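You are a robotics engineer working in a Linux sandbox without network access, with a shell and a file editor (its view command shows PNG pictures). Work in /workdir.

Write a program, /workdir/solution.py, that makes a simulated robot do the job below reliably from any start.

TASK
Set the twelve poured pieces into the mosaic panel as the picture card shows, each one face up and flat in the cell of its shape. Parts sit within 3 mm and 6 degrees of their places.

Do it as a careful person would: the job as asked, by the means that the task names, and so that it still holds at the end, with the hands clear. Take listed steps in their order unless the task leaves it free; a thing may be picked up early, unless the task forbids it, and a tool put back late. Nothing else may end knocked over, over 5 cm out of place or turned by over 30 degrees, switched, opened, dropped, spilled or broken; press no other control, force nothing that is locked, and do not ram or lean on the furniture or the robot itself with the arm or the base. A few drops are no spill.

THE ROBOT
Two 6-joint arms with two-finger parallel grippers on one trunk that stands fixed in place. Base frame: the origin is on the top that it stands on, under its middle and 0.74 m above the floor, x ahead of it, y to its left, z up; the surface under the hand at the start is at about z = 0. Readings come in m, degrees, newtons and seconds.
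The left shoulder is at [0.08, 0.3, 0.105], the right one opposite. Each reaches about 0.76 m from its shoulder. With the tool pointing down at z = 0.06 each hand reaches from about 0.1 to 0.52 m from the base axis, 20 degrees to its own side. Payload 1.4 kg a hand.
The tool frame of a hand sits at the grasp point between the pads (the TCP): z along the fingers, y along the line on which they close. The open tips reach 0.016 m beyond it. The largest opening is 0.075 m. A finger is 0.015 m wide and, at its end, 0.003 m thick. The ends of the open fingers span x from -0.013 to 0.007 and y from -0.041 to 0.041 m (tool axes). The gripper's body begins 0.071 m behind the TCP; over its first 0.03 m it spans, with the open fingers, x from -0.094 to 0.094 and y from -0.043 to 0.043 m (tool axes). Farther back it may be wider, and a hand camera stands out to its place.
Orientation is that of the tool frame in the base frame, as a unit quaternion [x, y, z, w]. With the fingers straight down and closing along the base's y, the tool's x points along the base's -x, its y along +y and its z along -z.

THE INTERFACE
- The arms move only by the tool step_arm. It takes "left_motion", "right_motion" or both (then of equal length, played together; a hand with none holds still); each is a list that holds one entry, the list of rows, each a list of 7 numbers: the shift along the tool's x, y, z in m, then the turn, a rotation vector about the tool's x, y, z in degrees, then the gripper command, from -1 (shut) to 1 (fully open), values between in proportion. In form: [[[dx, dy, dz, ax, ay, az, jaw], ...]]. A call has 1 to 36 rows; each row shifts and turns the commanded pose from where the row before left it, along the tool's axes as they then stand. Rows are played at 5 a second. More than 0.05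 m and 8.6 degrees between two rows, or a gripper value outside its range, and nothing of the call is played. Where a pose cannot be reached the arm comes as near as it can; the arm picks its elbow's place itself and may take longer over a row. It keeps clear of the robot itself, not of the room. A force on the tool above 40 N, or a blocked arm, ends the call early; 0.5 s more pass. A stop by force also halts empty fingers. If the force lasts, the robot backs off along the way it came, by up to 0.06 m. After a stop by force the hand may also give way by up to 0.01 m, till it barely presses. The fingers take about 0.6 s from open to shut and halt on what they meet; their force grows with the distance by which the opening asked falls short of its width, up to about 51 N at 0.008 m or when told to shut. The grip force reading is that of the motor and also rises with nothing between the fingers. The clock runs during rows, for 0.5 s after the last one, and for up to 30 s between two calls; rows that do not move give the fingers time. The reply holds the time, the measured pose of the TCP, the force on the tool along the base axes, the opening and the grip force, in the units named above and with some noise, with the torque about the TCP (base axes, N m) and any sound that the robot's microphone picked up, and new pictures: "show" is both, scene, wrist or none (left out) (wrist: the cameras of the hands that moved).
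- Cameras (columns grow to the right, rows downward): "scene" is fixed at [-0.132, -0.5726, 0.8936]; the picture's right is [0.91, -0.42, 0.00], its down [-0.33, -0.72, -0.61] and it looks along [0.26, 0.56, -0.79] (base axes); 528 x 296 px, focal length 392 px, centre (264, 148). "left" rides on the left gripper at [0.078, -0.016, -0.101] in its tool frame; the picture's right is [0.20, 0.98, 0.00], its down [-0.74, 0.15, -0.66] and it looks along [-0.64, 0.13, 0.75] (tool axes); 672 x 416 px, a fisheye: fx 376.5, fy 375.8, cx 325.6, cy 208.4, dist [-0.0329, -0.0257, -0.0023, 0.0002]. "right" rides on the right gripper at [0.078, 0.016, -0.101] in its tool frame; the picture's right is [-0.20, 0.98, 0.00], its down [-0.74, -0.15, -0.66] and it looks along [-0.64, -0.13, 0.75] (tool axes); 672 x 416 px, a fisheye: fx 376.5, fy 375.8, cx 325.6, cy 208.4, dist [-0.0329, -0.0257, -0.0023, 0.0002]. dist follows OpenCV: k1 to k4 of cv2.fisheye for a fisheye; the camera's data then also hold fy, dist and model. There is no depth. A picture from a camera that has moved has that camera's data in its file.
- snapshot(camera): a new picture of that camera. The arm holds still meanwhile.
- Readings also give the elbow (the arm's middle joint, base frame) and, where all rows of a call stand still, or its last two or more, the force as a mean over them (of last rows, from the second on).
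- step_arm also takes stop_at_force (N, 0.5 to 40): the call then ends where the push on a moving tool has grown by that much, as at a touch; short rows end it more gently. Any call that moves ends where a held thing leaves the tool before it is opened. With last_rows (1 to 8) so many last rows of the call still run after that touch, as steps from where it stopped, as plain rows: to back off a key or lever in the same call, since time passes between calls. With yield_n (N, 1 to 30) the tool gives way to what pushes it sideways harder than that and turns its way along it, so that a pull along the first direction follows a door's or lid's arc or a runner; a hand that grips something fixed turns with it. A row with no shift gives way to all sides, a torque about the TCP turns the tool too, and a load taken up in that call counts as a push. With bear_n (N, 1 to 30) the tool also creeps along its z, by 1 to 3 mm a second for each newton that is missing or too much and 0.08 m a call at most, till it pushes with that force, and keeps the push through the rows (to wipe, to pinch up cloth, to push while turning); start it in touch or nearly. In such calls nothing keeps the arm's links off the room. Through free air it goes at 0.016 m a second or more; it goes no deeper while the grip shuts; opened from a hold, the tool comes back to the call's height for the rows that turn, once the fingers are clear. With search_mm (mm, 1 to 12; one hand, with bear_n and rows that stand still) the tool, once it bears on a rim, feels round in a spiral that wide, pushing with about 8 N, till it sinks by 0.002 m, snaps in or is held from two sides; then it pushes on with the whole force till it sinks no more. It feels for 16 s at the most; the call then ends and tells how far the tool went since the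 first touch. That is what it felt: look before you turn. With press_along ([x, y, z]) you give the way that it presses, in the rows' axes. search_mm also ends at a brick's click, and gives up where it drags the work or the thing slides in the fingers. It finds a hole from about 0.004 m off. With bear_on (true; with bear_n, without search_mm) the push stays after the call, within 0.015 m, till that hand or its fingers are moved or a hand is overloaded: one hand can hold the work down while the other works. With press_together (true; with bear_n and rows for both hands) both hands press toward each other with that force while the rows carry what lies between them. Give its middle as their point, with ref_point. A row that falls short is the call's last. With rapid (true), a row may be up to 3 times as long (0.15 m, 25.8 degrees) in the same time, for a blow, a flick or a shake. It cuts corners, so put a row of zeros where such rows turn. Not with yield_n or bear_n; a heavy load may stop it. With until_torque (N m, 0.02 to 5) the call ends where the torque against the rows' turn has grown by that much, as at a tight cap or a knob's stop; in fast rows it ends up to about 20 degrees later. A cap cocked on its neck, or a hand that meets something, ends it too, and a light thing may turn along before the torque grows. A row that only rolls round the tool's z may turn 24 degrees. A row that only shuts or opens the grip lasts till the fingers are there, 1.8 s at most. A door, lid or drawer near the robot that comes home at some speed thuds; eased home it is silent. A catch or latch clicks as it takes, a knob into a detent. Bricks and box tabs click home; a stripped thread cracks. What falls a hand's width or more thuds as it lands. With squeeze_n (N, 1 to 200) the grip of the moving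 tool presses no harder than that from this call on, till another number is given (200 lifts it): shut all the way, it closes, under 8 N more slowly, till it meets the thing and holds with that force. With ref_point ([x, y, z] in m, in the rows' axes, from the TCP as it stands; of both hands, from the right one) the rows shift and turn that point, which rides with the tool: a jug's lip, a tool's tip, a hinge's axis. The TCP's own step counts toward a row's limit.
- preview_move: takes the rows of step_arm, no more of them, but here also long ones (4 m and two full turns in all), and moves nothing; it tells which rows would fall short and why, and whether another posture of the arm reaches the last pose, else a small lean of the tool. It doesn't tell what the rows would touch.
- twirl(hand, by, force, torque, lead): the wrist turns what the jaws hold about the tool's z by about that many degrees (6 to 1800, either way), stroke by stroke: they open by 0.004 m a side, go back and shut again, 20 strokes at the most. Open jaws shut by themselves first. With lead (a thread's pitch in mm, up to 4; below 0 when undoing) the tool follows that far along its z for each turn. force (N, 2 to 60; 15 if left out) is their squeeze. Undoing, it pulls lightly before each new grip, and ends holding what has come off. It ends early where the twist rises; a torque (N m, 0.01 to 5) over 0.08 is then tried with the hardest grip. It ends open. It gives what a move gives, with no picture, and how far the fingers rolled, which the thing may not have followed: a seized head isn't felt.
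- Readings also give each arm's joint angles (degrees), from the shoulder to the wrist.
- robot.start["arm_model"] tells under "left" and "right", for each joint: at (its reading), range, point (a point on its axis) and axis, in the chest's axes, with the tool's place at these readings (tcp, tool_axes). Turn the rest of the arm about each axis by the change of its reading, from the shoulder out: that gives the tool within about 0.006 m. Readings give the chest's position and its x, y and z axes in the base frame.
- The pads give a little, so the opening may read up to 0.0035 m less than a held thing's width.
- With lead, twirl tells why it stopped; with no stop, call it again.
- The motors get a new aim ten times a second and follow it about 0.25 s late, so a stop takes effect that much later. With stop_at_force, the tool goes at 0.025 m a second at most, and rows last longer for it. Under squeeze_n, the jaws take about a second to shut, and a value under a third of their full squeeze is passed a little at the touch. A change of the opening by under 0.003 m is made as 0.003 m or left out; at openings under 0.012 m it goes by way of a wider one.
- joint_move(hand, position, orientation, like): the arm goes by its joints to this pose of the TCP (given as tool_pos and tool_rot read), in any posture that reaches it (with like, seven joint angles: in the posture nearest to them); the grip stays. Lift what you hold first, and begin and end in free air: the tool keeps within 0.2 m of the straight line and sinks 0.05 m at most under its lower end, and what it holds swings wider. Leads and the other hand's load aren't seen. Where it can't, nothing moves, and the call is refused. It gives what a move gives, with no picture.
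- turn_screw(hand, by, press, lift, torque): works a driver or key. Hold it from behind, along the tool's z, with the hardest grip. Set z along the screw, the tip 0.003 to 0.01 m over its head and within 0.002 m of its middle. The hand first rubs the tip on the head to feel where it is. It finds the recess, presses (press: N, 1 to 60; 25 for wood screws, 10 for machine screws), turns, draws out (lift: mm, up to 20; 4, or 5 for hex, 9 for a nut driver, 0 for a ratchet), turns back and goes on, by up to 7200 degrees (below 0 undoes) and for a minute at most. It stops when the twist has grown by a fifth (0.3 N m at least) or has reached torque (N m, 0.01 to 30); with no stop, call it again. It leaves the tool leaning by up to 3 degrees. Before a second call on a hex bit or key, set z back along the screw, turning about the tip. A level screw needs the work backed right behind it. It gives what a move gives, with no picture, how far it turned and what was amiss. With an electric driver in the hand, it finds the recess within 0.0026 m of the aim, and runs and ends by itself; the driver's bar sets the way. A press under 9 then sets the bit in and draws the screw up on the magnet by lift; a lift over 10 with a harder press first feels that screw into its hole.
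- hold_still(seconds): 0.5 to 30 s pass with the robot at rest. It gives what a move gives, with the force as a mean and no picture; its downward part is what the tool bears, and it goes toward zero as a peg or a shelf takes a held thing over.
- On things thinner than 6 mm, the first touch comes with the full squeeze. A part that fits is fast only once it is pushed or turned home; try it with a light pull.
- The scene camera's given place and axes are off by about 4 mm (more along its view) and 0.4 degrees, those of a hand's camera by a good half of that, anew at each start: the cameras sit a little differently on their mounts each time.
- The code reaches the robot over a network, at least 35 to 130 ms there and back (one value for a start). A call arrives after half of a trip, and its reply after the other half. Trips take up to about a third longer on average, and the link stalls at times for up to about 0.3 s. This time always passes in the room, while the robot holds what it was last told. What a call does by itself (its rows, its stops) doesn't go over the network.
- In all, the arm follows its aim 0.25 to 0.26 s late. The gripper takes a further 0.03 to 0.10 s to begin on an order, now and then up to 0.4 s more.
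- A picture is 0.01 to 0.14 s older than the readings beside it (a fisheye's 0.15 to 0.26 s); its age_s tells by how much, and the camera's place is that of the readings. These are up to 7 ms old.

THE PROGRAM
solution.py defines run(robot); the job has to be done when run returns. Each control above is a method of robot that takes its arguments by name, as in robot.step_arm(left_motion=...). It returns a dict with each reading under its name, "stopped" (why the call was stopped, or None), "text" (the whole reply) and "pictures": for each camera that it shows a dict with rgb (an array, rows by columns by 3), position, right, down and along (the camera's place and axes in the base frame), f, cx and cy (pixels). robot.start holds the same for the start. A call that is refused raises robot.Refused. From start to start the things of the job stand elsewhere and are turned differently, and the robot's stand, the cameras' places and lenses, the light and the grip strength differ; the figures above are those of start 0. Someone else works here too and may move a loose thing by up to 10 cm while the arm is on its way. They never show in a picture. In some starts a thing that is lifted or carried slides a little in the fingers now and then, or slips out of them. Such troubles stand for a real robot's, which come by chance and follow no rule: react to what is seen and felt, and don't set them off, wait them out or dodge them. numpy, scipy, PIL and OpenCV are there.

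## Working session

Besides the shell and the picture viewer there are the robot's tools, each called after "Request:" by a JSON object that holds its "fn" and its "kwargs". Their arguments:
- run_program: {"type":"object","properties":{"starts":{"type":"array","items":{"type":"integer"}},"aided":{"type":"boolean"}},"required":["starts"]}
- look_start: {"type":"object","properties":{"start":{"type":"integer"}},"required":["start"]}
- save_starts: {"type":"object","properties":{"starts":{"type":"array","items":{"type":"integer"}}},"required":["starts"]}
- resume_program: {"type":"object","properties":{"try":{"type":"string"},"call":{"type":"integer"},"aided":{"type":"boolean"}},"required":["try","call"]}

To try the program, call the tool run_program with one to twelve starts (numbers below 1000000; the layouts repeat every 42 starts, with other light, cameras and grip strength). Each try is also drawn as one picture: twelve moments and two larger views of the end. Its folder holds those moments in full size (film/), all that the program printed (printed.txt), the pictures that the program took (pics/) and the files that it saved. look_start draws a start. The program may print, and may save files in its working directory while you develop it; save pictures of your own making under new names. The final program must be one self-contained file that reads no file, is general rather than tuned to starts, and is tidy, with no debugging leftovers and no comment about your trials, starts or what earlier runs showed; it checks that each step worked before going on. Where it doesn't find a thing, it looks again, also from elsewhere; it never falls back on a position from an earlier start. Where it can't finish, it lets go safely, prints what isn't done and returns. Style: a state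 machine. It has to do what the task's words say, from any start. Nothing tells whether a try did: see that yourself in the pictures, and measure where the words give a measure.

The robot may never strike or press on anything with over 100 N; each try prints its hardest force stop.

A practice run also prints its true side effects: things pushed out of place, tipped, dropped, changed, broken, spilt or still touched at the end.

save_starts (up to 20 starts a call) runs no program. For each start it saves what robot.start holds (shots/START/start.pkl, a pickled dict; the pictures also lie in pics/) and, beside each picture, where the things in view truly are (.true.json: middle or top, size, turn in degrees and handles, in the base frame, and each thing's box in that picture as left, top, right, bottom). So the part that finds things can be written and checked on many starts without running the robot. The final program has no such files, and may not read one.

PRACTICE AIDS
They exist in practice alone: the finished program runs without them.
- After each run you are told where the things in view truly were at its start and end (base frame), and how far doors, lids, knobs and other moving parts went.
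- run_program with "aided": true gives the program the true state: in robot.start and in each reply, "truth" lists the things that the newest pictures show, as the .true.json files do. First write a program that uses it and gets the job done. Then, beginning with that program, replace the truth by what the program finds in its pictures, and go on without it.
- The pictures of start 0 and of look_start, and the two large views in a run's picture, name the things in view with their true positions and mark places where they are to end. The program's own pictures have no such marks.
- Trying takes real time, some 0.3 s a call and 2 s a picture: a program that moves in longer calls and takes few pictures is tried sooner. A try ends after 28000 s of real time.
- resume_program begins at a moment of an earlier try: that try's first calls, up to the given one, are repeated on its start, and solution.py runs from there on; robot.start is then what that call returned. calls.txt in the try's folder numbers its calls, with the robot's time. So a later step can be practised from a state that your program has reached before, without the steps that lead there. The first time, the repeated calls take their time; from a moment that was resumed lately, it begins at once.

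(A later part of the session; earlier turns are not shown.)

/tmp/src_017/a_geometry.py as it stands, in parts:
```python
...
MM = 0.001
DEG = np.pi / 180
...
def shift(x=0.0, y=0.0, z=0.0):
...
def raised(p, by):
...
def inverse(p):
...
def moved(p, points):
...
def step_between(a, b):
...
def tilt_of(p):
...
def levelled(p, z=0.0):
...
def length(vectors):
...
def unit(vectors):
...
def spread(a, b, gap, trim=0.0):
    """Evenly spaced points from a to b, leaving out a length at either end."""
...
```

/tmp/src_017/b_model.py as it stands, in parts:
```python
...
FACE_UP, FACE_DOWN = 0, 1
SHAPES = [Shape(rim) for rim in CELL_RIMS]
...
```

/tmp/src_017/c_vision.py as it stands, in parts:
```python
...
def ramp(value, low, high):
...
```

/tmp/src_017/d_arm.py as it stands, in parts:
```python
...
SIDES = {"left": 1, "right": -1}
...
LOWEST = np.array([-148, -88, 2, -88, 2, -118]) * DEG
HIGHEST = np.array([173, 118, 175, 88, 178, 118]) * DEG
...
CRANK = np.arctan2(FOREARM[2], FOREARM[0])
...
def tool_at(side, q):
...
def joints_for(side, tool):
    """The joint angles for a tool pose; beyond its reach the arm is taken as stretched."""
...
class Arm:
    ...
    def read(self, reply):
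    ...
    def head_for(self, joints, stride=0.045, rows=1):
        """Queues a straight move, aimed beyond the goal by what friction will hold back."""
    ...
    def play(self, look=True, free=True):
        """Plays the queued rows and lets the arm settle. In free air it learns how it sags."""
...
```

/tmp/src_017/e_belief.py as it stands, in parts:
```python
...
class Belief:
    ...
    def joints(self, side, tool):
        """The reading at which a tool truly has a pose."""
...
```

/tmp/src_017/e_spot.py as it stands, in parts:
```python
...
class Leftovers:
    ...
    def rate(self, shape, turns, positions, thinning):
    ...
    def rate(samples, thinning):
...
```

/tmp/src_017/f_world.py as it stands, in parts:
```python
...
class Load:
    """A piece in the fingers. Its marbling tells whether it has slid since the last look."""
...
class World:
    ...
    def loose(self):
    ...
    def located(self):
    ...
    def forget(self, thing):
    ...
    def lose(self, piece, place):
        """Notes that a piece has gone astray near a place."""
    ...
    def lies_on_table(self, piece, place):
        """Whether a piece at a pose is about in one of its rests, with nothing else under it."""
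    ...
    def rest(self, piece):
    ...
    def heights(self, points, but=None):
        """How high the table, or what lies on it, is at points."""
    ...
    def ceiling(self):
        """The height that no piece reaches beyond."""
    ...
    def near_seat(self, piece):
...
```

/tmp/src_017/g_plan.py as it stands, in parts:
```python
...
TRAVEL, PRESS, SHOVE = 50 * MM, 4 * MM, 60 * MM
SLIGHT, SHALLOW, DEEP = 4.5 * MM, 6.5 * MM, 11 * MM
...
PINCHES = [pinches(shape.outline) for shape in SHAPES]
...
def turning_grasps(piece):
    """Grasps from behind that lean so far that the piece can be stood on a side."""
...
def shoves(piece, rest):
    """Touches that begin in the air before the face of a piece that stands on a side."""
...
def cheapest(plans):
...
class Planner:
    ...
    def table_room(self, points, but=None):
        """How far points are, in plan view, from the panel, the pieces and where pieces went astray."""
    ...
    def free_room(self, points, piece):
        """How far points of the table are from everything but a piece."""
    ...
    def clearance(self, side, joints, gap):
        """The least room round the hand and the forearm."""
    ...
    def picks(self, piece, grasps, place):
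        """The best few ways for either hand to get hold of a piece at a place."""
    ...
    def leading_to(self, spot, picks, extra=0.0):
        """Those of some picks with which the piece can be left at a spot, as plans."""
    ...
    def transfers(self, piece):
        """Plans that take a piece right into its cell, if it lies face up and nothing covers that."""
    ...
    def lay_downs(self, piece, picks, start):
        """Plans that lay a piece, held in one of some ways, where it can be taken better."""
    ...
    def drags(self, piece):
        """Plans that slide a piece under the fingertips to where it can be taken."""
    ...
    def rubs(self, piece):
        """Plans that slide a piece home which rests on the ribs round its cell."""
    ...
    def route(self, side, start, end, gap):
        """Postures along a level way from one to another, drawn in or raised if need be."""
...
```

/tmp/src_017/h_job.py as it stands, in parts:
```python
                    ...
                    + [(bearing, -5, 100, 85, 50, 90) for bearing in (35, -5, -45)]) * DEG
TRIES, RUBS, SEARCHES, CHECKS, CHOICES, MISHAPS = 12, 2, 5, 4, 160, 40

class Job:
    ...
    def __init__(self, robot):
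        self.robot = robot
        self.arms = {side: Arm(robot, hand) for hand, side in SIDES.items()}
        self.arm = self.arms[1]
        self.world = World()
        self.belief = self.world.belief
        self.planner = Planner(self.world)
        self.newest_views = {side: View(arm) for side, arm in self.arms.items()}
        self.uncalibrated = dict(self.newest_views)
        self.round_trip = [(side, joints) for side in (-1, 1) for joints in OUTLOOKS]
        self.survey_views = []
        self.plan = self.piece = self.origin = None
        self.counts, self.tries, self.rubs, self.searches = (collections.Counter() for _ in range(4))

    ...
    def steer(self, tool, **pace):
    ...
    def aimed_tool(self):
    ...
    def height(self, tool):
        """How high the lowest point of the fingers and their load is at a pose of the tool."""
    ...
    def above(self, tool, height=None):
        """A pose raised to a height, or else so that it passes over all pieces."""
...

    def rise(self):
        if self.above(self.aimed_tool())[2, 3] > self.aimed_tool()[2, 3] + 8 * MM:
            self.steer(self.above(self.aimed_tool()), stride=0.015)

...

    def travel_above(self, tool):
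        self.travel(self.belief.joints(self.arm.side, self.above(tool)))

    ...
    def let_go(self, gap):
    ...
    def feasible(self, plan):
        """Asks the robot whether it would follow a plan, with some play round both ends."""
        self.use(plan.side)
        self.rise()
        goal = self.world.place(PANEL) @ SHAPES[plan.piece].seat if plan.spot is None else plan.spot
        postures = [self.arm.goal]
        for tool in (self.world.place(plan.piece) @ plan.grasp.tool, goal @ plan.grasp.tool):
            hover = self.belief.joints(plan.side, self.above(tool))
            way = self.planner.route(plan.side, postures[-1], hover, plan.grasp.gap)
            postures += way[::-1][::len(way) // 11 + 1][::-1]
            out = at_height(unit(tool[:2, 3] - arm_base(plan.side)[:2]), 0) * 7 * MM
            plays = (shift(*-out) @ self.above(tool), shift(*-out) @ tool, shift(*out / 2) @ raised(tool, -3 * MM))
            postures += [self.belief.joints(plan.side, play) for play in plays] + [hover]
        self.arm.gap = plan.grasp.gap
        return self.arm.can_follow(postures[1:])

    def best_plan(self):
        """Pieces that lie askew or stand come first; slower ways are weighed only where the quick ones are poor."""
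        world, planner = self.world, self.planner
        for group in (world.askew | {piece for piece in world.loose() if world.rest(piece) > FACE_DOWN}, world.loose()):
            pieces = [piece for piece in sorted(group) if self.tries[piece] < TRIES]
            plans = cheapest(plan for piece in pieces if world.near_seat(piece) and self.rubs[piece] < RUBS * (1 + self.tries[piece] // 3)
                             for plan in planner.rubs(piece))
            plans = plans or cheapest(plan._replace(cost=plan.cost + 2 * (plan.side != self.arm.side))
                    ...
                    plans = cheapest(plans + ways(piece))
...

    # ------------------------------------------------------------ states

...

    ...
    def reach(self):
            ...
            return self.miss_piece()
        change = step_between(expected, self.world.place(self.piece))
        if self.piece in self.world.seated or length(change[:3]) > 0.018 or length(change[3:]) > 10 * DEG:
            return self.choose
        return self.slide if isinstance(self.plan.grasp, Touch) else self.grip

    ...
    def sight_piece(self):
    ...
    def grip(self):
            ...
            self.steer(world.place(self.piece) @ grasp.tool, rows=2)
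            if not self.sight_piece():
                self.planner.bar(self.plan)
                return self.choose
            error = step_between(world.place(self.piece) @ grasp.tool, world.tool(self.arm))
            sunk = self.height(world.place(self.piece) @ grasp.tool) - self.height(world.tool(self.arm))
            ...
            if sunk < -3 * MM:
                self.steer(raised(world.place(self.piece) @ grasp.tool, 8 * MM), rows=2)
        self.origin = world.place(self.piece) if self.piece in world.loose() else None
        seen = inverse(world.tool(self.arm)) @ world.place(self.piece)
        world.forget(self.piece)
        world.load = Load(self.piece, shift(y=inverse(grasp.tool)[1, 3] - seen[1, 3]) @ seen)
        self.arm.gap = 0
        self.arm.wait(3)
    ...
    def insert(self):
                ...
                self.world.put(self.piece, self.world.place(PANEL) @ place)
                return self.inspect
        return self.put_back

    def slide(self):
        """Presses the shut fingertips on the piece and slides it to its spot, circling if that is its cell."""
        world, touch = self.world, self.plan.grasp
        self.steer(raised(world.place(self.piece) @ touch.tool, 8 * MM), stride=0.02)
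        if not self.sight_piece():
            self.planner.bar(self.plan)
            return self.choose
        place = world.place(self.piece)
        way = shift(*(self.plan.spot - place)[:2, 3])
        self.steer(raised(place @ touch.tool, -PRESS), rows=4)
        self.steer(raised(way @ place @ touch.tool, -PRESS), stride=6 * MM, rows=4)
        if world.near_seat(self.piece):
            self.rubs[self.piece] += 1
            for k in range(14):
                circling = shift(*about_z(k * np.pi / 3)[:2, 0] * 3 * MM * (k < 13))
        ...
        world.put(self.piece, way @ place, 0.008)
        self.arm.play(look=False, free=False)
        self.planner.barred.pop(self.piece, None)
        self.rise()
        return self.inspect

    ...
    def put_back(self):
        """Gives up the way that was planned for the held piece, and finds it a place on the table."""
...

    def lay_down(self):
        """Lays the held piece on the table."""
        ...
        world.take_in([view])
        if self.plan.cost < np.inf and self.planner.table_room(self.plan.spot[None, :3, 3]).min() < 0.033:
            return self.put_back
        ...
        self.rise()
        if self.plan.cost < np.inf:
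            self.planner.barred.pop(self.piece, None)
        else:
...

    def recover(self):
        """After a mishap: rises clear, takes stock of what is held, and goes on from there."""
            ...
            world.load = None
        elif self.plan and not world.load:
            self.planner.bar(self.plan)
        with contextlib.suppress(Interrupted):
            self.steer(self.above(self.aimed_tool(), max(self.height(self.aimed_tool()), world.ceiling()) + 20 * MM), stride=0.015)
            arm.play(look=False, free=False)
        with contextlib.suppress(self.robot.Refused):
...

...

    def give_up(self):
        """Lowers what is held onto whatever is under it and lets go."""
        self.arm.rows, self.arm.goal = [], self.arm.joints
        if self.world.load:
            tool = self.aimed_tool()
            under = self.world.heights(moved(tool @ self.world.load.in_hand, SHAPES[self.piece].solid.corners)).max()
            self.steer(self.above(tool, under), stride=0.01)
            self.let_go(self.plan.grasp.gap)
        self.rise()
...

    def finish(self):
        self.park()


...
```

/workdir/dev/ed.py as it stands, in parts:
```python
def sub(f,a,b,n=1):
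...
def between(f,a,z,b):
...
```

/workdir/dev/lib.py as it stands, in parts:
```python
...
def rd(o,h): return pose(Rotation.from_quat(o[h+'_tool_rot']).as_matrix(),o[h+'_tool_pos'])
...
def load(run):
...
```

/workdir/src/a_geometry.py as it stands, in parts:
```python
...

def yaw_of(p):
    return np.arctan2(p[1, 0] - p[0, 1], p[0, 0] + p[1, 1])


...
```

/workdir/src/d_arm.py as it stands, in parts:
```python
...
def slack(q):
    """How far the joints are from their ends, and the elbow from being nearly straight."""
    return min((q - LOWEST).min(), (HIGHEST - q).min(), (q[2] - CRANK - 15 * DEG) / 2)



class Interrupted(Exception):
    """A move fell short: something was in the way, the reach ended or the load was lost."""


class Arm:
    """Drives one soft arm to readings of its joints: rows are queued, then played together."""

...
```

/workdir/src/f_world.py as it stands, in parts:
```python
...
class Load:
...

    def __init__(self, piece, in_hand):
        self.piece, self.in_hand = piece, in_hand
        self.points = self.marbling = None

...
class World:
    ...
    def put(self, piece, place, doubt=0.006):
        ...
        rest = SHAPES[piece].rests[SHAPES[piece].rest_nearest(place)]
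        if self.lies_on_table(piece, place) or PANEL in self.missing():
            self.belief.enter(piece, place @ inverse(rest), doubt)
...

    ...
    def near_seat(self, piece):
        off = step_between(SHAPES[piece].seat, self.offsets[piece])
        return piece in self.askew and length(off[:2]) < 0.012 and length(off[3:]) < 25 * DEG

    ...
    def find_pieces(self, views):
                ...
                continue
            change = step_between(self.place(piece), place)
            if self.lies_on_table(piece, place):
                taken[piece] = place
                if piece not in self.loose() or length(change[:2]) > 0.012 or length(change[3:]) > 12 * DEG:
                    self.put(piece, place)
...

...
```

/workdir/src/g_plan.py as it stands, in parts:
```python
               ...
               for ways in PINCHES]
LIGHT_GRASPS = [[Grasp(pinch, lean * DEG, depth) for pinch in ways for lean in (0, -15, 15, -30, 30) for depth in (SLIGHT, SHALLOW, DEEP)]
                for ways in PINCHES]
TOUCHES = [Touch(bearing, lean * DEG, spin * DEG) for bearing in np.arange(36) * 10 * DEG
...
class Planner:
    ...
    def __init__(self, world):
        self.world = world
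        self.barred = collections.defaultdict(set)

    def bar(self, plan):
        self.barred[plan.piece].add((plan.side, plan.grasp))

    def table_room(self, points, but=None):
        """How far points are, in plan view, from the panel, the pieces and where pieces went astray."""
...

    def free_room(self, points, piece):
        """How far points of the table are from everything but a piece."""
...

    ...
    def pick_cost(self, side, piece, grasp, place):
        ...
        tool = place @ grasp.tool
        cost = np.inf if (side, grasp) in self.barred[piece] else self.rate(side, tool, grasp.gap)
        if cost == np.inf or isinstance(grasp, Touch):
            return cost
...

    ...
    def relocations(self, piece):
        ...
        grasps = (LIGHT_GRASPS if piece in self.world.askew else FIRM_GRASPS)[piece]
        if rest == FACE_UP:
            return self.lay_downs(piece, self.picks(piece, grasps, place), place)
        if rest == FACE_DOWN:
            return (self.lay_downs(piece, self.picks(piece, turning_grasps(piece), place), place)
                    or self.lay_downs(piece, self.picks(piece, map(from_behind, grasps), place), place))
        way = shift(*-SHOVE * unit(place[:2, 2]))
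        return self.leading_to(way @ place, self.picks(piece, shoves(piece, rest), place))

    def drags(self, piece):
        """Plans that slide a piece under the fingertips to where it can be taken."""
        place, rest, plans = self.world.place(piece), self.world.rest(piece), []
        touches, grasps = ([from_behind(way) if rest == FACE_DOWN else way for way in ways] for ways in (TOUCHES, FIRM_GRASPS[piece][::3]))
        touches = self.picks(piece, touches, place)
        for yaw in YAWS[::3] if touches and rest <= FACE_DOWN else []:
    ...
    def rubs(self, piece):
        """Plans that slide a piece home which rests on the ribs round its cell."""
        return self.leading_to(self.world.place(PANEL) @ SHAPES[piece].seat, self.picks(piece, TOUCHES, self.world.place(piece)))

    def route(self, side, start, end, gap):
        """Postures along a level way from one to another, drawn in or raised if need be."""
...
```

```bash
cd /workdir; awk '$1>=278 && $1<=303' runs/017_start14/said.txt | cut -c1-220 | head -70; tail -5 runs/017_start14/said.txt; cat dev/lib.py
```

```text
278   near [ 0.52  0.1  20.11  0.18  0.02 -0.2 ] 0.6 20.2
279   near [-0.08 -0.7   8.75 -0.18  0.06  0.39] 0.9 8.8
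280   near [ 0.18  0.39  8.55  0.25 -0.16 -0.32] 0.4 8.7
280 inspect 6
281 choose 6
281   plan 8 -1 Grasp cost 4.4 [ 0.24 -0.02]
283 reach 8
284 grip 8
285   error [ 4.47 -0.15 -4.29  0.29 -0.07  0.31] sunk -4.3
286   error [ 0.6  -0.41 -0.91  0.08 -0.18  0.18] sunk -0.9
287   error [ 0.21 -0.4  -0.94 -0.07  0.11  0.06] sunk -0.9
288   error [ 0.22 -0.42 -0.92 -0.   -0.1   0.28] sunk -0.9
289   error [ 0.21 -0.56 -0.96 -0.06  0.25 -0.1 ] sunk -0.9
290   interrupted: stopped in row 10 (right hand): the held thing left the tool; the commanded pose is now the measured one
290 recover 8
290   lost 8 [ 0.36 -0.13  0.  ]
293 choose 8
293   plan 8 1 Grasp cost 7.8 None
295 reach 8
296 grip 8
297   error [ 8.18 -2.02  5.07 -0.39  1.78 -0.18] sunk 7.6
298   error [-6.23  1.96 -3.98 -0.15 -0.71  0.41] sunk -5.9
299   error [ 1.   -0.06 -0.11  0.39  0.23  0.65] sunk 0.2
299   interrupted: the goal is beyond the joints' range
299 recover 8
300 put_back 8
300 lay_down 8
300   interrupted: the goal is beyond the joints' range
300 recover 8
301 put_back 8
301 lay_down 8
301   interrupted: the goal is beyond the joints' range
301 recover 8
302 put_back 8
302 lay_down 8
302   interrupted: the goal is beyond the joints' range
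302 recover 8
303 put_back 8
303 lay_down 8
303   interrupted: the goal is beyond the joints' range
303 recover 8
336 recover 8
337 put_back 8
337 lay_down 8
337   interrupted: the goal is beyond the joints' range
337 give_up 8
import glob,pickle,json,sys,time,os
sys.path.insert(0,'/workdir/dev')
NOTES=[]
def note(*a): NOTES.append(a)
def say(*a): print(*a)
for _f in sorted(glob.glob('/workdir/src/[a-z]_*.py')): exec(compile(open(_f).read(),_f,'exec'))
from sheet import sheet
np.set_printoptions(precision=2,suppress=True,linewidth=170)
UNITS=np.array([MM]*3+[DEG]*3)
def rd(o,h): return pose(Rotation.from_quat(o[h+'_tool_rot']).as_matrix(),o[h+'_tool_pos'])
def campose(p):
    u,_,v=np.linalg.svd(np.array([p['right'],p['down'],p['along']]).T);return pose(u@v,p['position'])
def logpics(run):
    return [(i,h,p,o) for i,(n,kw,o) in enumerate(pickle.load(open('/workdir/runs/'+run+'/log.pkl','rb'))) for h,p in o.get('pictures',{}).items() if h!='scene']
def shot(s): return pickle.load(open(f'/workdir/shots/{s}/start.pkl','rb'))
SZ=[(46, 48), (56, 56), (60, 40), (53, 56), (51, 58), (52, 55), (59, 52), (49, 56), (38, 45), (54, 48), (57, 55), (57, 41)]
def truth_poses(tr):
    out={}
    for t in tr:
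        if 'piece' in t['name']:
            k=int(np.argmin(np.abs(np.array(SZ)-1000*np.array(t['size'][:2])).sum(1)));c=SHAPES[k].outline.corners
            out[k]=lying(*t['centre'][:2],t['yaw']*DEG,t['foot_top_z'][0])@shift(*-(c.min(0)+c.max(0))/2)
        elif 'panel' in t['name']: out[12]=lying(*t['centre'][:2],t['yaw']*DEG)
        elif 'card' in t['name']: out['card']=lying(*t['centre'][:2],t['yaw']*DEG)
    return out
def canvas(p,s=2,g=1): return cv2.resize((255*(p['rgb'][...,::-1]/255.)**g).astype(np.uint8),None,fx=s,fy=s,interpolation=cv2.INTER_CUBIC)
def dots(im,uv,col=(0,0,255),s=2,r=1):
    for q in uv:
        if abs(q).max()<3000: cv2.circle(im,tuple(((q+.5)*s-.5).round().astype(int).tolist()),r,col,-1)
def drawfit(im,v,f,s=2,r=1,col=(0,255,0)):
    if f.count>=12:
        uv=v.pixels(moved(f.pose,f.points));dots(im,uv[f.agrees],col,s,r);dots(im,uv[~f.agrees],(0,0,255),s,r)
class Stub:
    def __init__(s,start): s.start=start
def load(run):
    d=sorted(glob.glob('/workdir/runs/'+run+'*'))[0];L,N=pickle.load(open(d+'/log.pkl','rb'))
    files={h:sorted(glob.glob(d+f'/pics/*_{h}.png')) for h in ('left','right','scene')};cnt={h:0 for h in files}
    for n,kw,o in L:
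        for h,p in o.get('pictures',{}).items():
            p['file']=files[h][cnt[h]];cnt[h]+=1
    return L,N
def full(o):
    o=dict(o);o['pictures']={h:dict(p,rgb=cv2.imread(p['file'])[...,::-1]) for h,p in o.get('pictures',{}).items()};return o
def alltruth(L):
    out={}
    for n,kw,o in L[::-1]: out.update(truth_poses(o.get('truth',[])))
    return out
def rig(run):
    L,N=load(run);arms={h:Arm(Stub(full(L[0][2])),h) for h in SIDES}
    for n in N:
        if n[1]=='camera': arms[n[2]].camera=n[3]
    def view(c):
        o=full(L[c][2]);h=[h for h in o['pictures'] if h!='scene'][0];arms[h].read(o);v=View(arms[h]);v.picture=arms[h].picture;return v
    return L,N,view
def crop(im,uv,s,r=90):
    c=(uv*s).astype(int);r=int(r*s);im=np.pad(im,((r,r),(r,r),(0,0)));return im[c[1]:c[1]+2*r,c[0]:c[0]+2*r].copy()
def said(run): return [l for l in open(sorted(glob.glob('/workdir/runs/'+run+'*'))[0]+'/said.txt').read().split('\n') if l and l[0].isdigit()]
def carries(run,N):
    """[(piece,[(call,pose)...])]"""
    S=said(run);starts=[(int(l.split()[0]),int(l.split()[2])) for l in S if l.split()[1]=='grip'];out={}
    for n in N:
        if n[1]=='fit' and n[4]=='held': out.setdefault(max(s for s in starts if s[0]<n[0]),[]).append((n[2],n[5]))
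    return [(k[1],v) for k,v in out.items()]
def survey_views(run):
    L,N,view=rig(run);end=[n[0] for n in N if n[1]=='obstacles'][0]
    return L,N,[view(c) for c in range(3,end+1) if L[c][2].get('pictures') and min(L[c][2][h+'_opening'] for h in L[c][2]['pictures'])<0.01]
def world_from(N,c):
    n=[n for n in N if n[1]=='world' and n[0]<=c][-1];w=World();b=w.belief
    b.mean,b.covariance,b.last,b.known,w.seated=n[2].copy(),n[3].astype(float),dict(n[4]),set(n[5]),set(n[6])
    for k in w.seated: w.offsets[k]=SHAPES[k].seat
    if len(n)>8: w.askew=set(n[7]);w.offsets.update(n[8])
    o=[n for n in N if n[1]=='obstacles'][0];w.bottles=o[3];w.free_room=cv2.distanceTransform(1-o[4],cv2.DIST_L2,3)*np.float32(GRID);return w
def true_of(L,c,k):
    for i in sorted(range(len(L)),key=lambda i:abs(i-c-.1)):
        for t in L[i][2].get('truth',[]):
            if 'piece' in t['name'] and list(truth_poses([t]))[0]==k: return i,t['centre'],t['yaw'],t['tilt']
def drawsolid(im,v,k,fr,s,col=(0,255,0)):
    e=SHAPES[k].solid.edges;ok=((v.eye(fr)-e[:,0])*e[:,2]).sum(1)>0;dots(im,v.pixels(moved(fr,e[ok,0])),col,s,1)
```

View /workdir/runs/017_start14/film.png

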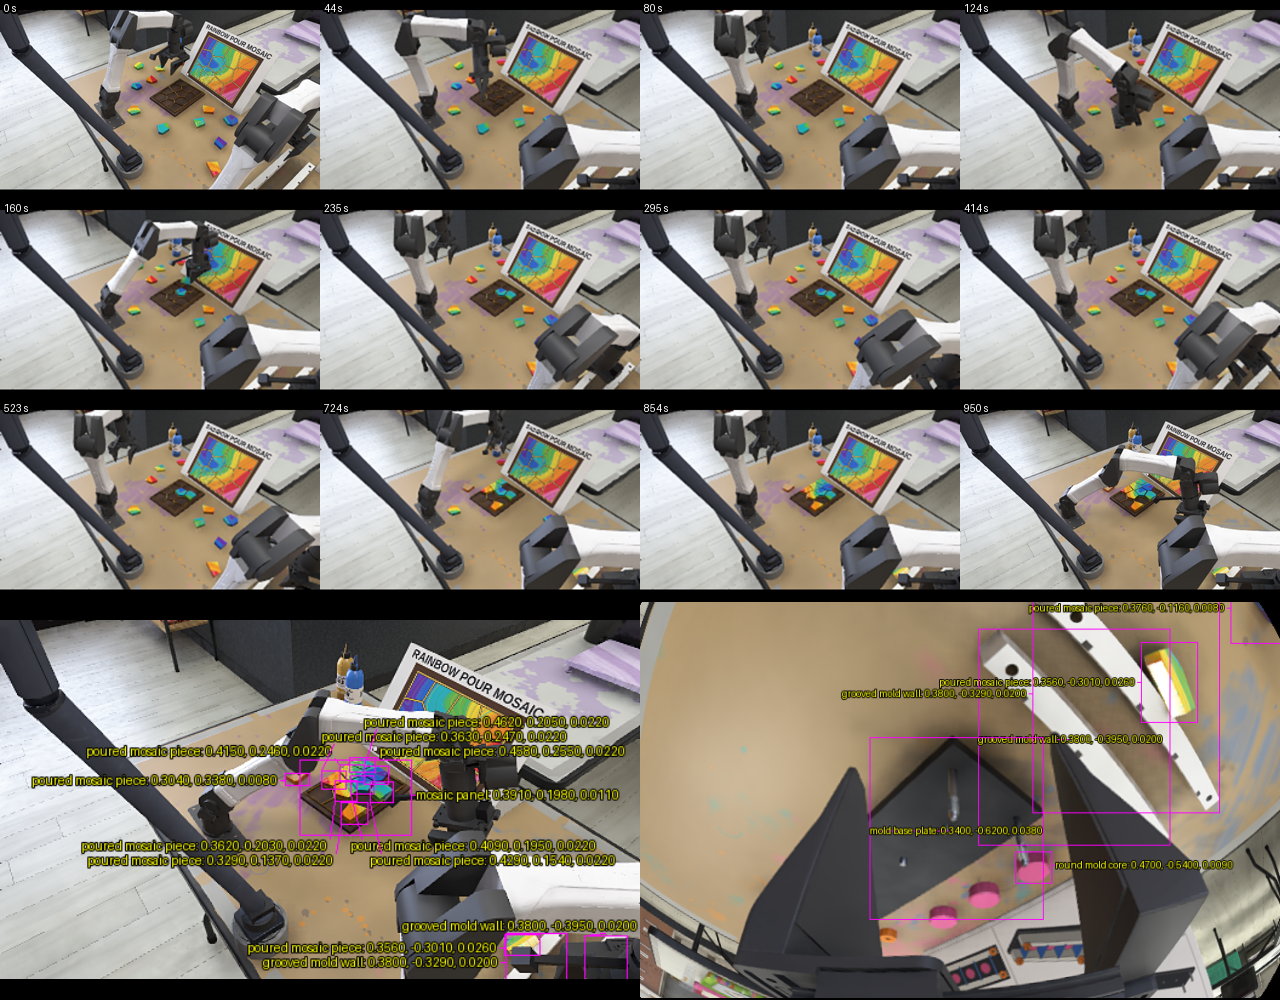

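```bash
cd /workdir; awk '$1>=177 && $1<=203' runs/017_start20/said.txt | cut -c1-200; cat > /tmp/q.py <<'E'
exec(open('/workdir/dev/lib.py').read())
def moves(run,a,b):
    L,N=load(run)
    for n in N:
        if n[1]=='move' and a<=n[0]<=b:
            h=n[2];o=L[n[0]][2];s=SIDES[h];got=rd(o,h)
            print(n[0],h,'goal',tool_at(s,n[4])[:3,3]*1000,'short',(got-tool_at(s,n[4]))[:3,3]*1000,'tilt %.0f'%(180-tilt_of(got)/DEG),'F',o.get(h+'_mean force'),'sag',n[6]/DEG,'q',joints_for(s,got)/DEG)
moves(sys.argv[1],int(sys.argv[2]),int(sys.argv[3]))
E
cp /tmp/q.py dev/moves.py; python dev/moves.py 017_start20 177 203;  python dev/moves.py 017_start14 283 299
```

```text
177 choose 4
177   plan 5 -1 Grasp cost 11.1 [ 0.31 -0.21]
178 reach 5
179 grip 5
180   error [ 4.8   1.75 -3.93 -0.59  0.85  0.49] sunk -6.2
181   error [ 3.53  0.21 -3.45  0.05  0.67 -0.35] sunk -5.0
182   interrupted: something is in the way
182 recover 5
185 choose 5
185   plan 11 -1 Grasp cost 9.3 None
186 reach 11
187 grip 11
188   error [  0.39   2.28 -10.38  -1.17  -0.56  -0.49] sunk -10.3
189   interrupted: something is in the way
189 recover 11
192 choose 11
192   plan 5 -1 Grasp cost 11.7 [ 0.31 -0.21]
194 reach 5
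195 grip 5
196   error [-0.4  -1.09  1.67 -0.17  0.08 -0.08] sunk 1.0
197   held [-1.8   1.5  -1.82 -0.71  0.76  1.06]
197 lay_down 5
200   interrupted: something is in the way
200 recover 5
202 put_back 5
202 lay_down 5
177 right goal [361.12  -9.56  65.18] short [0.38 1.16 0.92] tilt 3 F [-0.57, -0.93, -0.69] sag [-0.09  0.   -0.78  0.34 -0.15 -0.46] q [ 49.03  37.81  67.3   76.99  87.61 -80.45]
179 right goal [ 301.26 -271.55   64.71] short [0.14 1.85 0.49] tilt 40 F [1.1, 0.89, -0.44] sag [-0.11  0.01 -0.65  0.35 -0.1  -0.44] q [ 37.3   15.87 118.15  69.8  123.3  -57.15]
180 right goal [ 300.21 -266.82   17.02] short [-0.71 -1.18  3.18] tilt 40 F [0.65, 0.84, 5.1] sag [-0.29 -0.25 -0.32  0.07 -0.08 -0.88] q [ 37.76  22.25 121.94  60.56 122.99 -56.57]
181 right goal [ 300.99 -266.53   14.06] short [-0.09 -0.17  4.44] tilt 40 F [1.44, 1.36, 6.98] sag [-0.15  0.04 -0.19 -0.47  0.03 -0.84] q [ 37.82  21.94 122.31  59.64 122.77 -58.01]
182 right goal [ 301.02 -266.14   13.67] short [ 0.48 -0.06  4.03] tilt 39 F [0.05, 0.53, 7.75] sag [-0.19  0.33  0.02 -1.18 -0.05 -0.69] q [ 37.69  22.   122.18  59.51 122.48 -58.34]
183 right goal [ 301.47 -266.47   58.24] short [ 0.33  0.17 -3.04] tilt 39 F [-0.2, -0.15, -0.64] sag [-0.19  0.33  0.02 -1.18 -0.05 -0.69] q [ 37.74  16.77 119.06  67.52 122.72 -58.17]
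185 right goal [ 304.3 -265.3   53.1] short [ 0.4  0.2 -0.3] tilt 39 F [0.24, 0.42, -0.11] sag [-0.19  0.33  0.02 -1.18 -0.05 -0.69] q [ 37.54  17.15 118.86  66.67 122.69 -58.56]
187 right goal [ 471.35 -259.83   70.24] short [ 3.75 -1.37 -3.44] tilt 13 F [-0.98, -0.11, 0.27] sag [-0.18  0.29  0.05 -1.13 -0.04 -0.63] q [-4.04 45.6  57.44 83.3  78.93 56.57]
188 right goal [ 466.81 -261.44   26.18] short [ 2.89  0.54 10.52] tilt 13 F [2.18, 0.18, 6.39] sag [-0.11 -0.01  0.17 -0.59 -0.05 -0.33] q [-4.22 43.94 67.22 74.74 78.52 56.68]
189 right goal [ 467.04 -260.62   26.74] short [1.86 2.02 8.46] tilt 14 F [2.7, 0.47, 7.87] sag [-0.14  0.61  0.68 -0.92  0.05 -0.19] q [-4.26 43.99 67.78 74.45 77.66 57.19]
190 right goal [ 469.15 -258.5    67.51] short [ 0.55  0.4  -6.81] tilt 14 F [-1.12, 0.15, -0.6] sag [-0.14  0.61  0.68 -0.92  0.05 -0.19] q [-4.22 44.09 61.9  80.69 77.56 57.18]
192 right goal [ 470.2 -257.9   55.6] short [-0.4 -0.8 -0.5] tilt 14 F [-1.66, 0.24, -0.25] sag [-0.14  0.61  0.68 -0.92  0.05 -0.19] q [-4.32 44.6  62.38 80.07 77.51 57.19]
193 right goal [ 469.96 -258.57   66.74] short [ 0.34 -0.03 -6.04] tilt 14 F [0.15, 0.1, -0.36] sag [-0.06  0.25  1.15 -1.41  0.07 -0.16] q [-4.24 44.48 61.23 81.16 77.7  57.31]
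195 right goal [ 292.5  -265.3    63.05] short [ 2.3  -0.9  -2.55] tilt 39 F [1.22, 0.77, 0.13] sag [-0.1   0.26  0.35 -0.54 -0.02 -0.2 ] q [ 24.17   2.49 119.58  71.58 126.62 106.31]
196 right goal [ 294.55 -262.16   20.39] short [-1.25 -1.14 -1.59] tilt 38 F [0.39, 0.24, -0.08] sag [ 0.19  0.13  0.19  0.14 -0.02  0.27] q [ 24.53   6.37 125.55  61.87 126.01 105.54]
197 right goal [ 293.43 -263.32   68.7 ] short [ 0.27  0.12 -0.2 ] tilt 38 F [0.22, 0.06, -1.14] sag [ 0.21  0.03 -0.02  0.23 -0.1   0.21] q [ 24.54   2.3  117.79  73.89 126.03 105.78]
198 right goal [ 307.76 -217.2    77.57] short [25.44 15.9   0.03] tilt 48 F None sag [ 0.25 -0.09  0.08  0.18 -0.05  0.2 ] q [ 50.93  12.73 122.77  60.22 135.8  -88.7 ]
199 right goal [ 307.76 -217.2    77.57] short [-0.76  1.2  -0.77] tilt 48 F [0.91, 1.22, -0.93] sag [ 0.25 -0.09  0.08  0.18 -0.05  0.2 ] q [ 53.52   8.1  128.91  61.22 135.04 -85.17]
200 right goal [ 308.16 -216.21   33.35] short [-0.76 -0.19  5.05] tilt 48 F [-2.89, 0.27, 7.98] sag [ 0.17 -0.18  0.26 -0.    0.28  0.17] q [ 53.48  13.77 133.04  51.23 135.32 -85.47]
201 right goal [ 307.37 -216.49   77.16] short [-0.67 -0.21  0.74] tilt 48 F [0.39, -0.03, -1.18] sag [ 0.17 -0.18  0.26 -0.    0.28  0.17] q [ 53.6    7.99 129.03  61.47 135.36 -85.12]
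203 right goal [ 294.53 -261.92   68.31] short [25.17  7.62  4.69] tilt 39 F None sag [ 0.17 -0.18  0.26 -0.    0.28  0.17] q [ 24.59   8.11 110.68  75.74 127.   107.13]
284 right goal [ 345.85 -129.7    93.39] short [0.25 1.8  1.01] tilt 1 F [-1.86, -0.65, -1.13] sag [-0.09 -0.1  -0.95  0.95  0.28  0.26] q [ 32.59  24.06  82.4   74.28  89.53 -13.72]
285 right goal [ 346.38 -128.08   19.28] short [1.02 0.08 0.72] tilt 1 F [0.29, -0.16, 0.78] sag [-0.19 -0.12 -0.75  0.89  0.4   0.43] q [ 32.43  27.63  94.46  58.91  89.71 -12.86]
286 right goal [ 350.33 -124.63   15.89] short [-0.03 -0.47  0.51] tilt 1 F [-0.46, 0.11, 0.79] sag [-0.16 -0.14 -0.61  0.84  0.35  0.36] q [ 32.5   28.67  93.72  58.56  89.49 -13.05]
287 right goal [ 350.34 -124.43   15.63] short [-0.34  0.23  0.77] tilt 1 F [-2.02, -1.38, -0.05] sag [-0.13  0.02 -0.75  0.94  0.33  0.36] q [ 32.64  29.03  93.24  59.03  89.43 -13.16]
288 right goal [ 349.81 -123.83   15.58] short [ 0.49 -0.37  0.82] tilt 1 F [0.99, 0.33, 0.92] sag [-0.16 -0.01 -0.62  0.75  0.35  0.38] q [ 32.6   28.88  93.43  58.76  89.47 -12.94]
289 right goal [ 350.08 -123.8    15.61] short [ 0.12 -0.4   0.79] tilt 2 F [-0.95, -0.46, 1.02] sag [-0.08  0.06 -0.59  0.72  0.36  0.26] q [ 32.69  29.18  93.04  59.21  89.52 -13.37]
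290 right goal [ 350.06 -124.41   91.46] short [ 0.04 -2.39 -1.56] tilt 2 F None sag [-0.07 -0.03 -0.37  0.43  0.34  0.42] q [ 32.47  25.92  80.91  74.77  89.84 -13.22]
291 right goal [ 350.09 -126.84  110.21] short [ 0.01 -0.16  1.29] tilt 2 F [-0.35, -0.5, -0.7] sag [-0.07 -0.03 -0.37  0.43  0.34  0.42] q [ 32.52  25.99  75.93  79.83  90.05 -13.02]
293 right goal [ 350.5 -127.4  111.5] short [ 0.4 -0.1  1.7] tilt 2 F [-1.38, -0.63, -0.58] sag [-0.07 -0.03 -0.37  0.43  0.34  0.42] q [ 32.45  25.94  75.6   80.03  90.31 -12.62]
294 right goal [ 225.7  -416.03  166.11] short [-1.7   0.43  0.79] tilt 1 F [1.0, -0.42, 0.44] sag [-0.04 -0.02 -0.14  0.26  0.33  0.38] q [-34.9   -5.25 100.06  85.27  90.51   0.63]
296 left goal [ 344.56 -114.52   87.52] short [ 1.84 -2.98 -4.92] tilt 16 F [-0.19, -0.12, -0.08] sag [-0.36  0.46 -0.29 -0.16 -0.05 -0.56] q [ 54.87  58.95  25.19  80.61  83.75 -16.04]
297 left goal [ 345.45 -114.7    24.63] short [-2.65  5.2  -5.73] tilt 15 F [0.97, -0.97, 0.48] sag [-0.36 -0.15  0.17  0.06  0.1  -0.12] q [ 54.87  51.36  54.07  60.01  84.63 -14.81]
298 left goal [ 346.41 -114.66   26.03] short [ 3.29 -3.64  5.17] tilt 18 F [-0.13, -0.36, -0.17] sag [-0.34 -0.02 -0.78  0.16  0.   -0.04] q [ 54.58  51.25  51.75  59.76  83.94 -14.87]
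299 left goal [ 346.47 -114.56   25.49] short [0.13 0.06 0.01] tilt 18 F [-0.18, 0.01, -0.09] sag [-0.35 -0.05 -0.1   0.19 -0.17 -0.18] q [ 54.61  50.64  54.07  58.77  83.96 -14.66]
```

```bash
cd /workdir; cat dev/ed.py; cat > /tmp/ed1.py <<'E'
exec(open('/workdir/dev/ed.py').read())
sub('d_', '''(q[2] - CRANK - 15 * DEG) / 2)



class Interrupted''', '''(q[2] - CRANK - 15 * DEG) / 2)


def within_range(q):
    """The nearest posture that the joints can take; a stretched arm is drawn in."""
    bend = max(0, CRANK + 15 * DEG - q[2])
    return np.clip(q + bend * np.array([0, -0.5, 1, -0.5, 0, 0]), LOWEST, HIGHEST)


class Interrupted''')
sub('a_', '''def yaw_of(p):''', '''def apart(a, b, distance, angle):
    """Whether two poses differ by more than a distance or an angle."""
    step = step_between(a, b)
    return length(step[:3]) > distance or length(step[3:]) > angle


def yaw_of(p):''')
# planner: bars
sub('g_', '''        self.barred = collections.defaultdict(set)

    def bar(self, plan):
        self.barred[plan.piece].add((plan.side, plan.grasp))
''', '''        self.barred = collections.defaultdict(dict)

    def bar(self, plan):
        """Rules out a hand's way of taking a piece for as long as that lies where it does."""
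        self.barred[plan.piece].setdefault((plan.side, plan.grasp), self.world.place(plan.piece))

    def lift_bars(self):
        for piece in self.world.located():
            self.barred[piece] = {way: place for way, place in self.barred[piece].items()
                                  if not apart(place, self.world.place(piece), 0.012, 15 * DEG)}

    def failures(self, piece, kind):
        return sum(isinstance(way, kind) for _, way in self.barred[piece])
''')
between('g_', '''        if rest == FACE_UP:
            return self.lay_downs(piece, self.picks(piece, grasps, place), place)''', '''    def drags(self''', '''        if rest == FACE_DOWN:
            return (self.lay_downs(piece, self.picks(piece, turning_grasps(piece), place), place)
                    or self.lay_downs(piece, self.picks(piece, map(from_behind, grasps), place), place))
        plans = self.lay_downs(piece, self.picks(piece, grasps, place), place)
        if rest != FACE_UP:
            spot = shift(*-SHOVE * unit(place[:2, 2])) @ place
            room = self.free_room(spread(place[:3, 3], spot[:3, 3], 0.01)[2:], piece).min()
            plans += self.leading_to(spot, self.picks(piece, shoves(piece, rest), place), 25 * ramp(-room, -0.02, 0))
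        return cheapest(plans)

''')
sub('g_', '''        """Plans that slide a piece home which rests on the ribs round its cell."""
''', '''        """Plans that slide a piece home which rests on the ribs round its cell."""
        if not self.world.near_seat(piece) or self.failures(piece, Touch) >= 2 + 2 * self.failures(piece, Grasp):
            return []
''')
sub('g_', "for lean in (0, -15, 15, -30, 30) for depth in (SLIGHT, SHALLOW, DEEP)]\n                for ways in PINCHES]",
          "for lean in (0, -15, 15, -30, 30, -40, 40)\n                 for depth in (SLIGHT, SHALLOW, DEEP)] for ways in PINCHES]")
sub('h_', "TRIES, RUBS, SEARCHES, CHECKS, CHOICES, MISHAPS = 12, 2, 5, 4, 160, 40", "TRIES, SEARCHES, CHECKS, CHOICES, MISHAPS = 12, 5, 4, 160, 40")
sub('h_', "self.counts, self.tries, self.rubs, self.searches = (collections.Counter() for _ in range(4))", "self.counts, self.tries, self.searches = (collections.Counter() for _ in range(3))")
between('h_', "    def rise(self):", "    def travel_above", '''    def lift_to(self, tool):
        """Goes slowly straight up or down to a pose, or as near as the joints allow."""
        self.arm.head_for(within_range(self.belief.joints(self.arm.side, tool)), stride=0.015)

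    def rise(self):
        if self.above(self.aimed_tool())[2, 3] > self.aimed_tool()[2, 3] + 8 * MM:
            self.lift_to(self.above(self.aimed_tool()))

    def travel(self, joints):
        self.rise()
        gap = self.arm.opening if self.world.load else self.arm.gap
        for posture in self.planner.route(self.arm.side, self.arm.goal, within_range(joints), gap):
            roomy = self.planner.clearance(self.arm.side, posture, gap) > 0.03
            self.arm.head_for(within_range(posture), stride=0.045 if roomy else 0.015)

''')
sub('h_', "hover = self.belief.joints(plan.side, self.above(tool))", "hover = within_range(self.belief.joints(plan.side, self.above(tool)))")
between('h_', "        world, planner = self.world, self.planner\n        for group", "    # ------------------------------------------------------------ states", '''        def weighed(plans):
            return [plan._replace(cost=plan.cost + 2 * (plan.side != self.arm.side)
                                  + 3 * planner.failures(plan.piece, type(plan.grasp))) for plan in plans]

        world, planner = self.world, self.planner
        planner.lift_bars()
        for group in (world.askew | {piece for piece in world.loose() if world.rest(piece) > FACE_DOWN}, world.loose()):
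            pieces = [piece for piece in sorted(group) if self.tries[piece] < TRIES]
            plans = cheapest(plan for piece in pieces for plan in planner.rubs(piece))
            plans = plans or cheapest(plan for piece in pieces for plan in weighed(planner.transfers(piece)))
            for ways, poor in ((planner.relocations, 7), (planner.drags, 19)):
                for piece in pieces if not plans or plans[0].cost > poor else []:
                    plans = cheapest(plans + weighed(ways(piece)))
                    if plans and plans[0].cost < poor + 7:
                        break
            if plans:
                return plans[0]
        return None

''')
sub('h_', '''        change = step_between(expected, self.world.place(self.piece))
        if self.piece in self.world.seated or length(change[:3]) > 0.018 or length(change[3:]) > 10 * DEG:
            return self.choose
''', '''        if self.piece in self.world.seated or apart(expected, self.world.place(self.piece), 0.018, 10 * DEG):
            return self.choose
        self.planner.bar(self.plan)
''')
sub('h_', '''            if not self.sight_piece():
                self.planner.bar(self.plan)
                return self.choose
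            error''', '''            if not self.sight_piece():
                return self.choose
            error''')
sub('h_', '''                self.steer(raised(world.place(self.piece) @ grasp.tool, 8 * MM), rows=2)
        self.origin''', '''                self.steer(raised(world.place(self.piece) @ grasp.tool, 8 * MM), rows=2)
        if sunk < -3 * MM or length(error[:2]) > 7 * MM:
            return self.choose
        self.origin''')
sub('h_', '''        if not self.sight_piece():
            self.planner.bar(self.plan)
            return self.choose
        place =''', '''        if not self.sight_piece():
            return self.choose
        place =''')
sub('h_', "            self.rubs[self.piece] += 1\n", "")
sub('h_', '''        self.arm.play(look=False, free=False)
        self.planner.barred.pop(self.piece, None)
''', '''        self.arm.play(look=False, free=False)
''')
sub('f_', '''            change = step_between(self.place(piece), place)
            if self.lies''', '''            if self.lies''')
sub('f_', "length(change[:2]) > 0.012 or length(change[3:]) > 12 * DEG:", "apart(self.place(piece), levelled(place), 0.012, 12 * DEG):")
sub('f_', '''        off = step_between(SHAPES[piece].seat, self.offsets[piece])
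        return piece in self.askew and length(off[:2]) < 0.012 and length(off[3:]) < 25 * DEG''',
'''        return piece in self.askew and not apart(raised(SHAPES[piece].seat, 4 * MM), self.offsets[piece], 0.013, 25 * DEG)''')
E
python /tmp/ed1.py; sed -n '/def put_back/,$p' src/h_job.py | head -5
```

```text
def sub(f,a,b,n=1):
    p='/workdir/src/'+f;import glob;p=glob.glob(p+'*')[0];s=open(p).read()
    assert s.count(a)>=1,(f,a[:60]);assert n!=1 or s.count(a)==1,('many',f,a[:60])
    open(p,'w').write(s.replace(a,b))
def between(f,a,z,b):
    import glob;p=glob.glob('/workdir/src/'+f+'*')[0];s=open(p).read();i=s.index(a);j=s.index(z,i+1) if z else len(s)
    open(p,'w').write(s[:i]+b+s[j:])
    def put_back(self):
        """Gives up the way that was planned for the held piece, and finds it a place on the table."""
        spot = self.origin
        if spot is None or self.planner.table_room(spot[None, :3, 3]).min() < 0.015:
            here = self.world.tool(self.arm)
```

```bash
cd /workdir; cat > /tmp/ed2.py <<'E'
exec(open('/workdir/dev/ed.py').read())
between('g_', "        self.barred = collections.defaultdict(dict)", "    def table_room", '''        self.barred = collections.defaultdict(list)

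    def bar(self, plan):
        """Rules out a hand's way of taking a piece from where that now lies."""
        self.barred[plan.piece].append((plan.side, plan.grasp, self.world.place(plan.piece)))

    def bars(self, piece, place, applies):
        """How many of the (side, way) pairs that are ruled out for a piece at a place meet a condition."""
        return sum(applies(side, way) and not apart(at, place, 0.012, 15 * DEG) for side, way, at in self.barred[piece])

    def failures(self, piece, kind):
        return self.bars(piece, self.world.place(piece), lambda _, way: isinstance(way, kind))

''')
sub('g_', "        cost = np.inf if (side, grasp) in self.barred[piece] else self.rate(side, tool, grasp.gap)\n",
 "        cost = np.inf if self.bars(piece, place, lambda *way: way == (side, grasp)) else self.rate(side, tool, grasp.gap)\n")
sub('g_', '''    def free_room(self, points, piece):''', '''    def is_vacant(self, piece, spot):
        """Whether a piece can lie at a spot of the table without touching the panel or another."""
        return self.table_room(moved(spot, SHAPES[piece].solid.edges[:, 0]), piece).min() > 2 * MM

    def free_room(self, points, piece):''')
sub('h_', "        planner.lift_bars()\n", "")
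sub('f_', '''    def __init__(self, piece, in_hand):
        self.piece, self.in_hand = piece, in_hand
''', '''    def __init__(self, piece, in_hand, origin):
        self.piece, self.in_hand, self.origin = piece, in_hand, origin
        self.setbacks = 0
''')
sub('h_', "self.plan = self.piece = self.origin = None", "self.plan = self.piece = None")
between('h_', "        self.origin = world.place(self.piece) if", "        self.arm.gap = 0", '''        origin = world.place(self.piece)
        seen = inverse(world.tool(self.arm)) @ origin
        world.forget(self.piece)
        world.load = Load(self.piece, shift(y=inverse(grasp.tool)[1, 3] - seen[1, 3]) @ seen, origin)
''')
between('h_', "    def put_back(self):", "    def lay_down", '''    def put_back(self):
        """Gives up the way that was planned for the held piece, and finds it a place on the table."""
        load = self.world.load
        load.setbacks += 1
        if load.setbacks == 1 and self.world.lies_on_table(self.piece, load.origin):
            plans = [self.plan._replace(spot=load.origin)]
        else:
            plans = self.planner.lay_downs(self.piece, [self.plan], self.world.tool(self.arm))
        if not plans or load.setbacks > 4:
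            return self.set_down
        self.plan = plans[0]
        return self.lay_down

''')
sub('h_', "if self.plan.cost < np.inf and self.planner.table_room(self.plan.spot[None, :3, 3]).min() < 0.033:", "if not self.planner.is_vacant(self.piece, self.plan.spot):")
between('h_', "        if self.plan.cost < np.inf:\n            self.planner.barred.pop", "    def recover", '''        return self.inspect

    def set_down(self):
        """Lowers the held piece onto whatever is under it, and lets go."""
        tool = self.aimed_tool()
        place = tool @ self.world.load.in_hand
        self.lift_to(self.above(tool, self.world.heights(moved(place, SHAPES[self.piece].solid.corners)).max()))
        self.let_go(self.plan.grasp.gap)
        self.world.lose(self.piece, place)
        self.rise()
        self.arm.play(look=False, free=False)
        return self.choose

''')
sub('h_', '''        elif self.plan and not world.load:
            self.planner.bar(self.plan)
        with contextlib.suppress(Interrupted):
            self.steer(self.above(self.aimed_tool(), max(self.height(self.aimed_tool()), world.ceiling()) + 20 * MM), stride=0.015)
''', '''        elif self.plan and not world.load:
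            self.planner.bar(self.plan)
        with contextlib.suppress(Interrupted):
            self.lift_to(self.above(self.aimed_tool(), max(self.height(self.aimed_tool()), world.ceiling()) + 20 * MM))
''')
between('h_', "    def give_up(self):", "    def finish", '''    def give_up(self):
        """Lets go of what is held and gets clear."""
        self.arm.rows, self.arm.goal = [], self.arm.joints
        if self.world.load:
            self.set_down()
        self.finish()

''')
E
python /tmp/ed2.py; sed -n '/def put_back/,$p' src/h_job.py
```

```text
    def put_back(self):
        """Gives up the way that was planned for the held piece, and finds it a place on the table."""
        load = self.world.load
        load.setbacks += 1
        if load.setbacks == 1 and self.world.lies_on_table(self.piece, load.origin):
            plans = [self.plan._replace(spot=load.origin)]
        else:
            plans = self.planner.lay_downs(self.piece, [self.plan], self.world.tool(self.arm))
        if not plans or load.setbacks > 4:
            return self.set_down
        self.plan = plans[0]
        return self.lay_down

    def lay_down(self):
        """Lays the held piece on the table."""
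        world, tool = self.world, self.plan.spot @ self.plan.grasp.tool
        self.travel_above(tool)
        view = self.look()
        if not self.is_holding():
            return self.recover
        world.load.follow(view)
        world.take_in([view])
        if not self.planner.is_vacant(self.piece, self.plan.spot):
            return self.put_back
        self.steer(self.above(tool, 6 * MM), stride=0.015)
        self.arm.play(look=False)
        self.steer(self.above(tool, -1 * MM), rows=3)
        world.put(self.piece, tool @ world.load.in_hand, 0.004)
        self.let_go(self.plan.grasp.gap)
        self.rise()
        return self.inspect

    def set_down(self):
        """Lowers the held piece onto whatever is under it, and lets go."""
        tool = self.aimed_tool()
        place = tool @ self.world.load.in_hand
        self.lift_to(self.above(tool, self.world.heights(moved(place, SHAPES[self.piece].solid.corners)).max()))
        self.let_go(self.plan.grasp.gap)
        self.world.lose(self.piece, place)
        self.rise()
        self.arm.play(look=False, free=False)
        return self.choose

    def recover(self):
        """After a mishap: rises clear, takes stock of what is held, and goes on from there."""
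        world, arm = self.world, self.arm
        arm.rows, arm.goal = [], arm.joints
        self.belief.arm_at(arm.side, arm.joints)
        if world.load and not self.is_holding():
            back = (world.tool(self.newest_views[arm.side]) - world.tool(arm))[:2, 3]
            world.lose(self.piece, shift(*unit(back) * min(0.06, length(back))) @ world.tool(arm) @ world.load.in_hand)
            say("  lost", self.piece, world.place(self.piece)[:3, 3])  #D
            world.load = None
        elif self.plan and not world.load:
            self.planner.bar(self.plan)
        with contextlib.suppress(Interrupted):
            self.lift_to(self.above(self.aimed_tool(), max(self.height(self.aimed_tool()), world.ceiling()) + 20 * MM))
            arm.play(look=False, free=False)
        with contextlib.suppress(self.robot.Refused):
            arm.jump(arm.joints)
        if self.survey_views is not None:
            return self.survey
        if world.load:
            return self.put_back
        arm.gap = OPEN if world.fallen else arm.gap
        world.take_in([self.look()])
        return self.choose

    def check(self):
        """Looks at the whole panel once more; a piece that doesn't show seated is sought anew."""
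        world = self.world
        for stance in self.outlooks([world.place(PANEL)])[:4]:
            if world.seated <= world.confirmed:
                break
            view = self.look_from(*stance)
            if PANEL in world.take_in([view]):
                for piece in world.seated - world.confirmed:
                    world.confirm(view, piece)
        doubtful = world.located() - world.confirmed
        if not doubtful or self.counts[self.check] >= CHECKS:
            return self.finish
        for piece in doubtful:
            world.lose(piece, world.place(piece))
            self.planner.barred.pop(piece, None)
        return self.choose

    def give_up(self):
        """Lets go of what is held and gets clear."""
        self.arm.rows, self.arm.goal = [], self.arm.joints
        if self.world.load:
            self.set_down()
        self.finish()

    def finish(self):
        self.park()


def run(robot):
    Job(robot).run()
```

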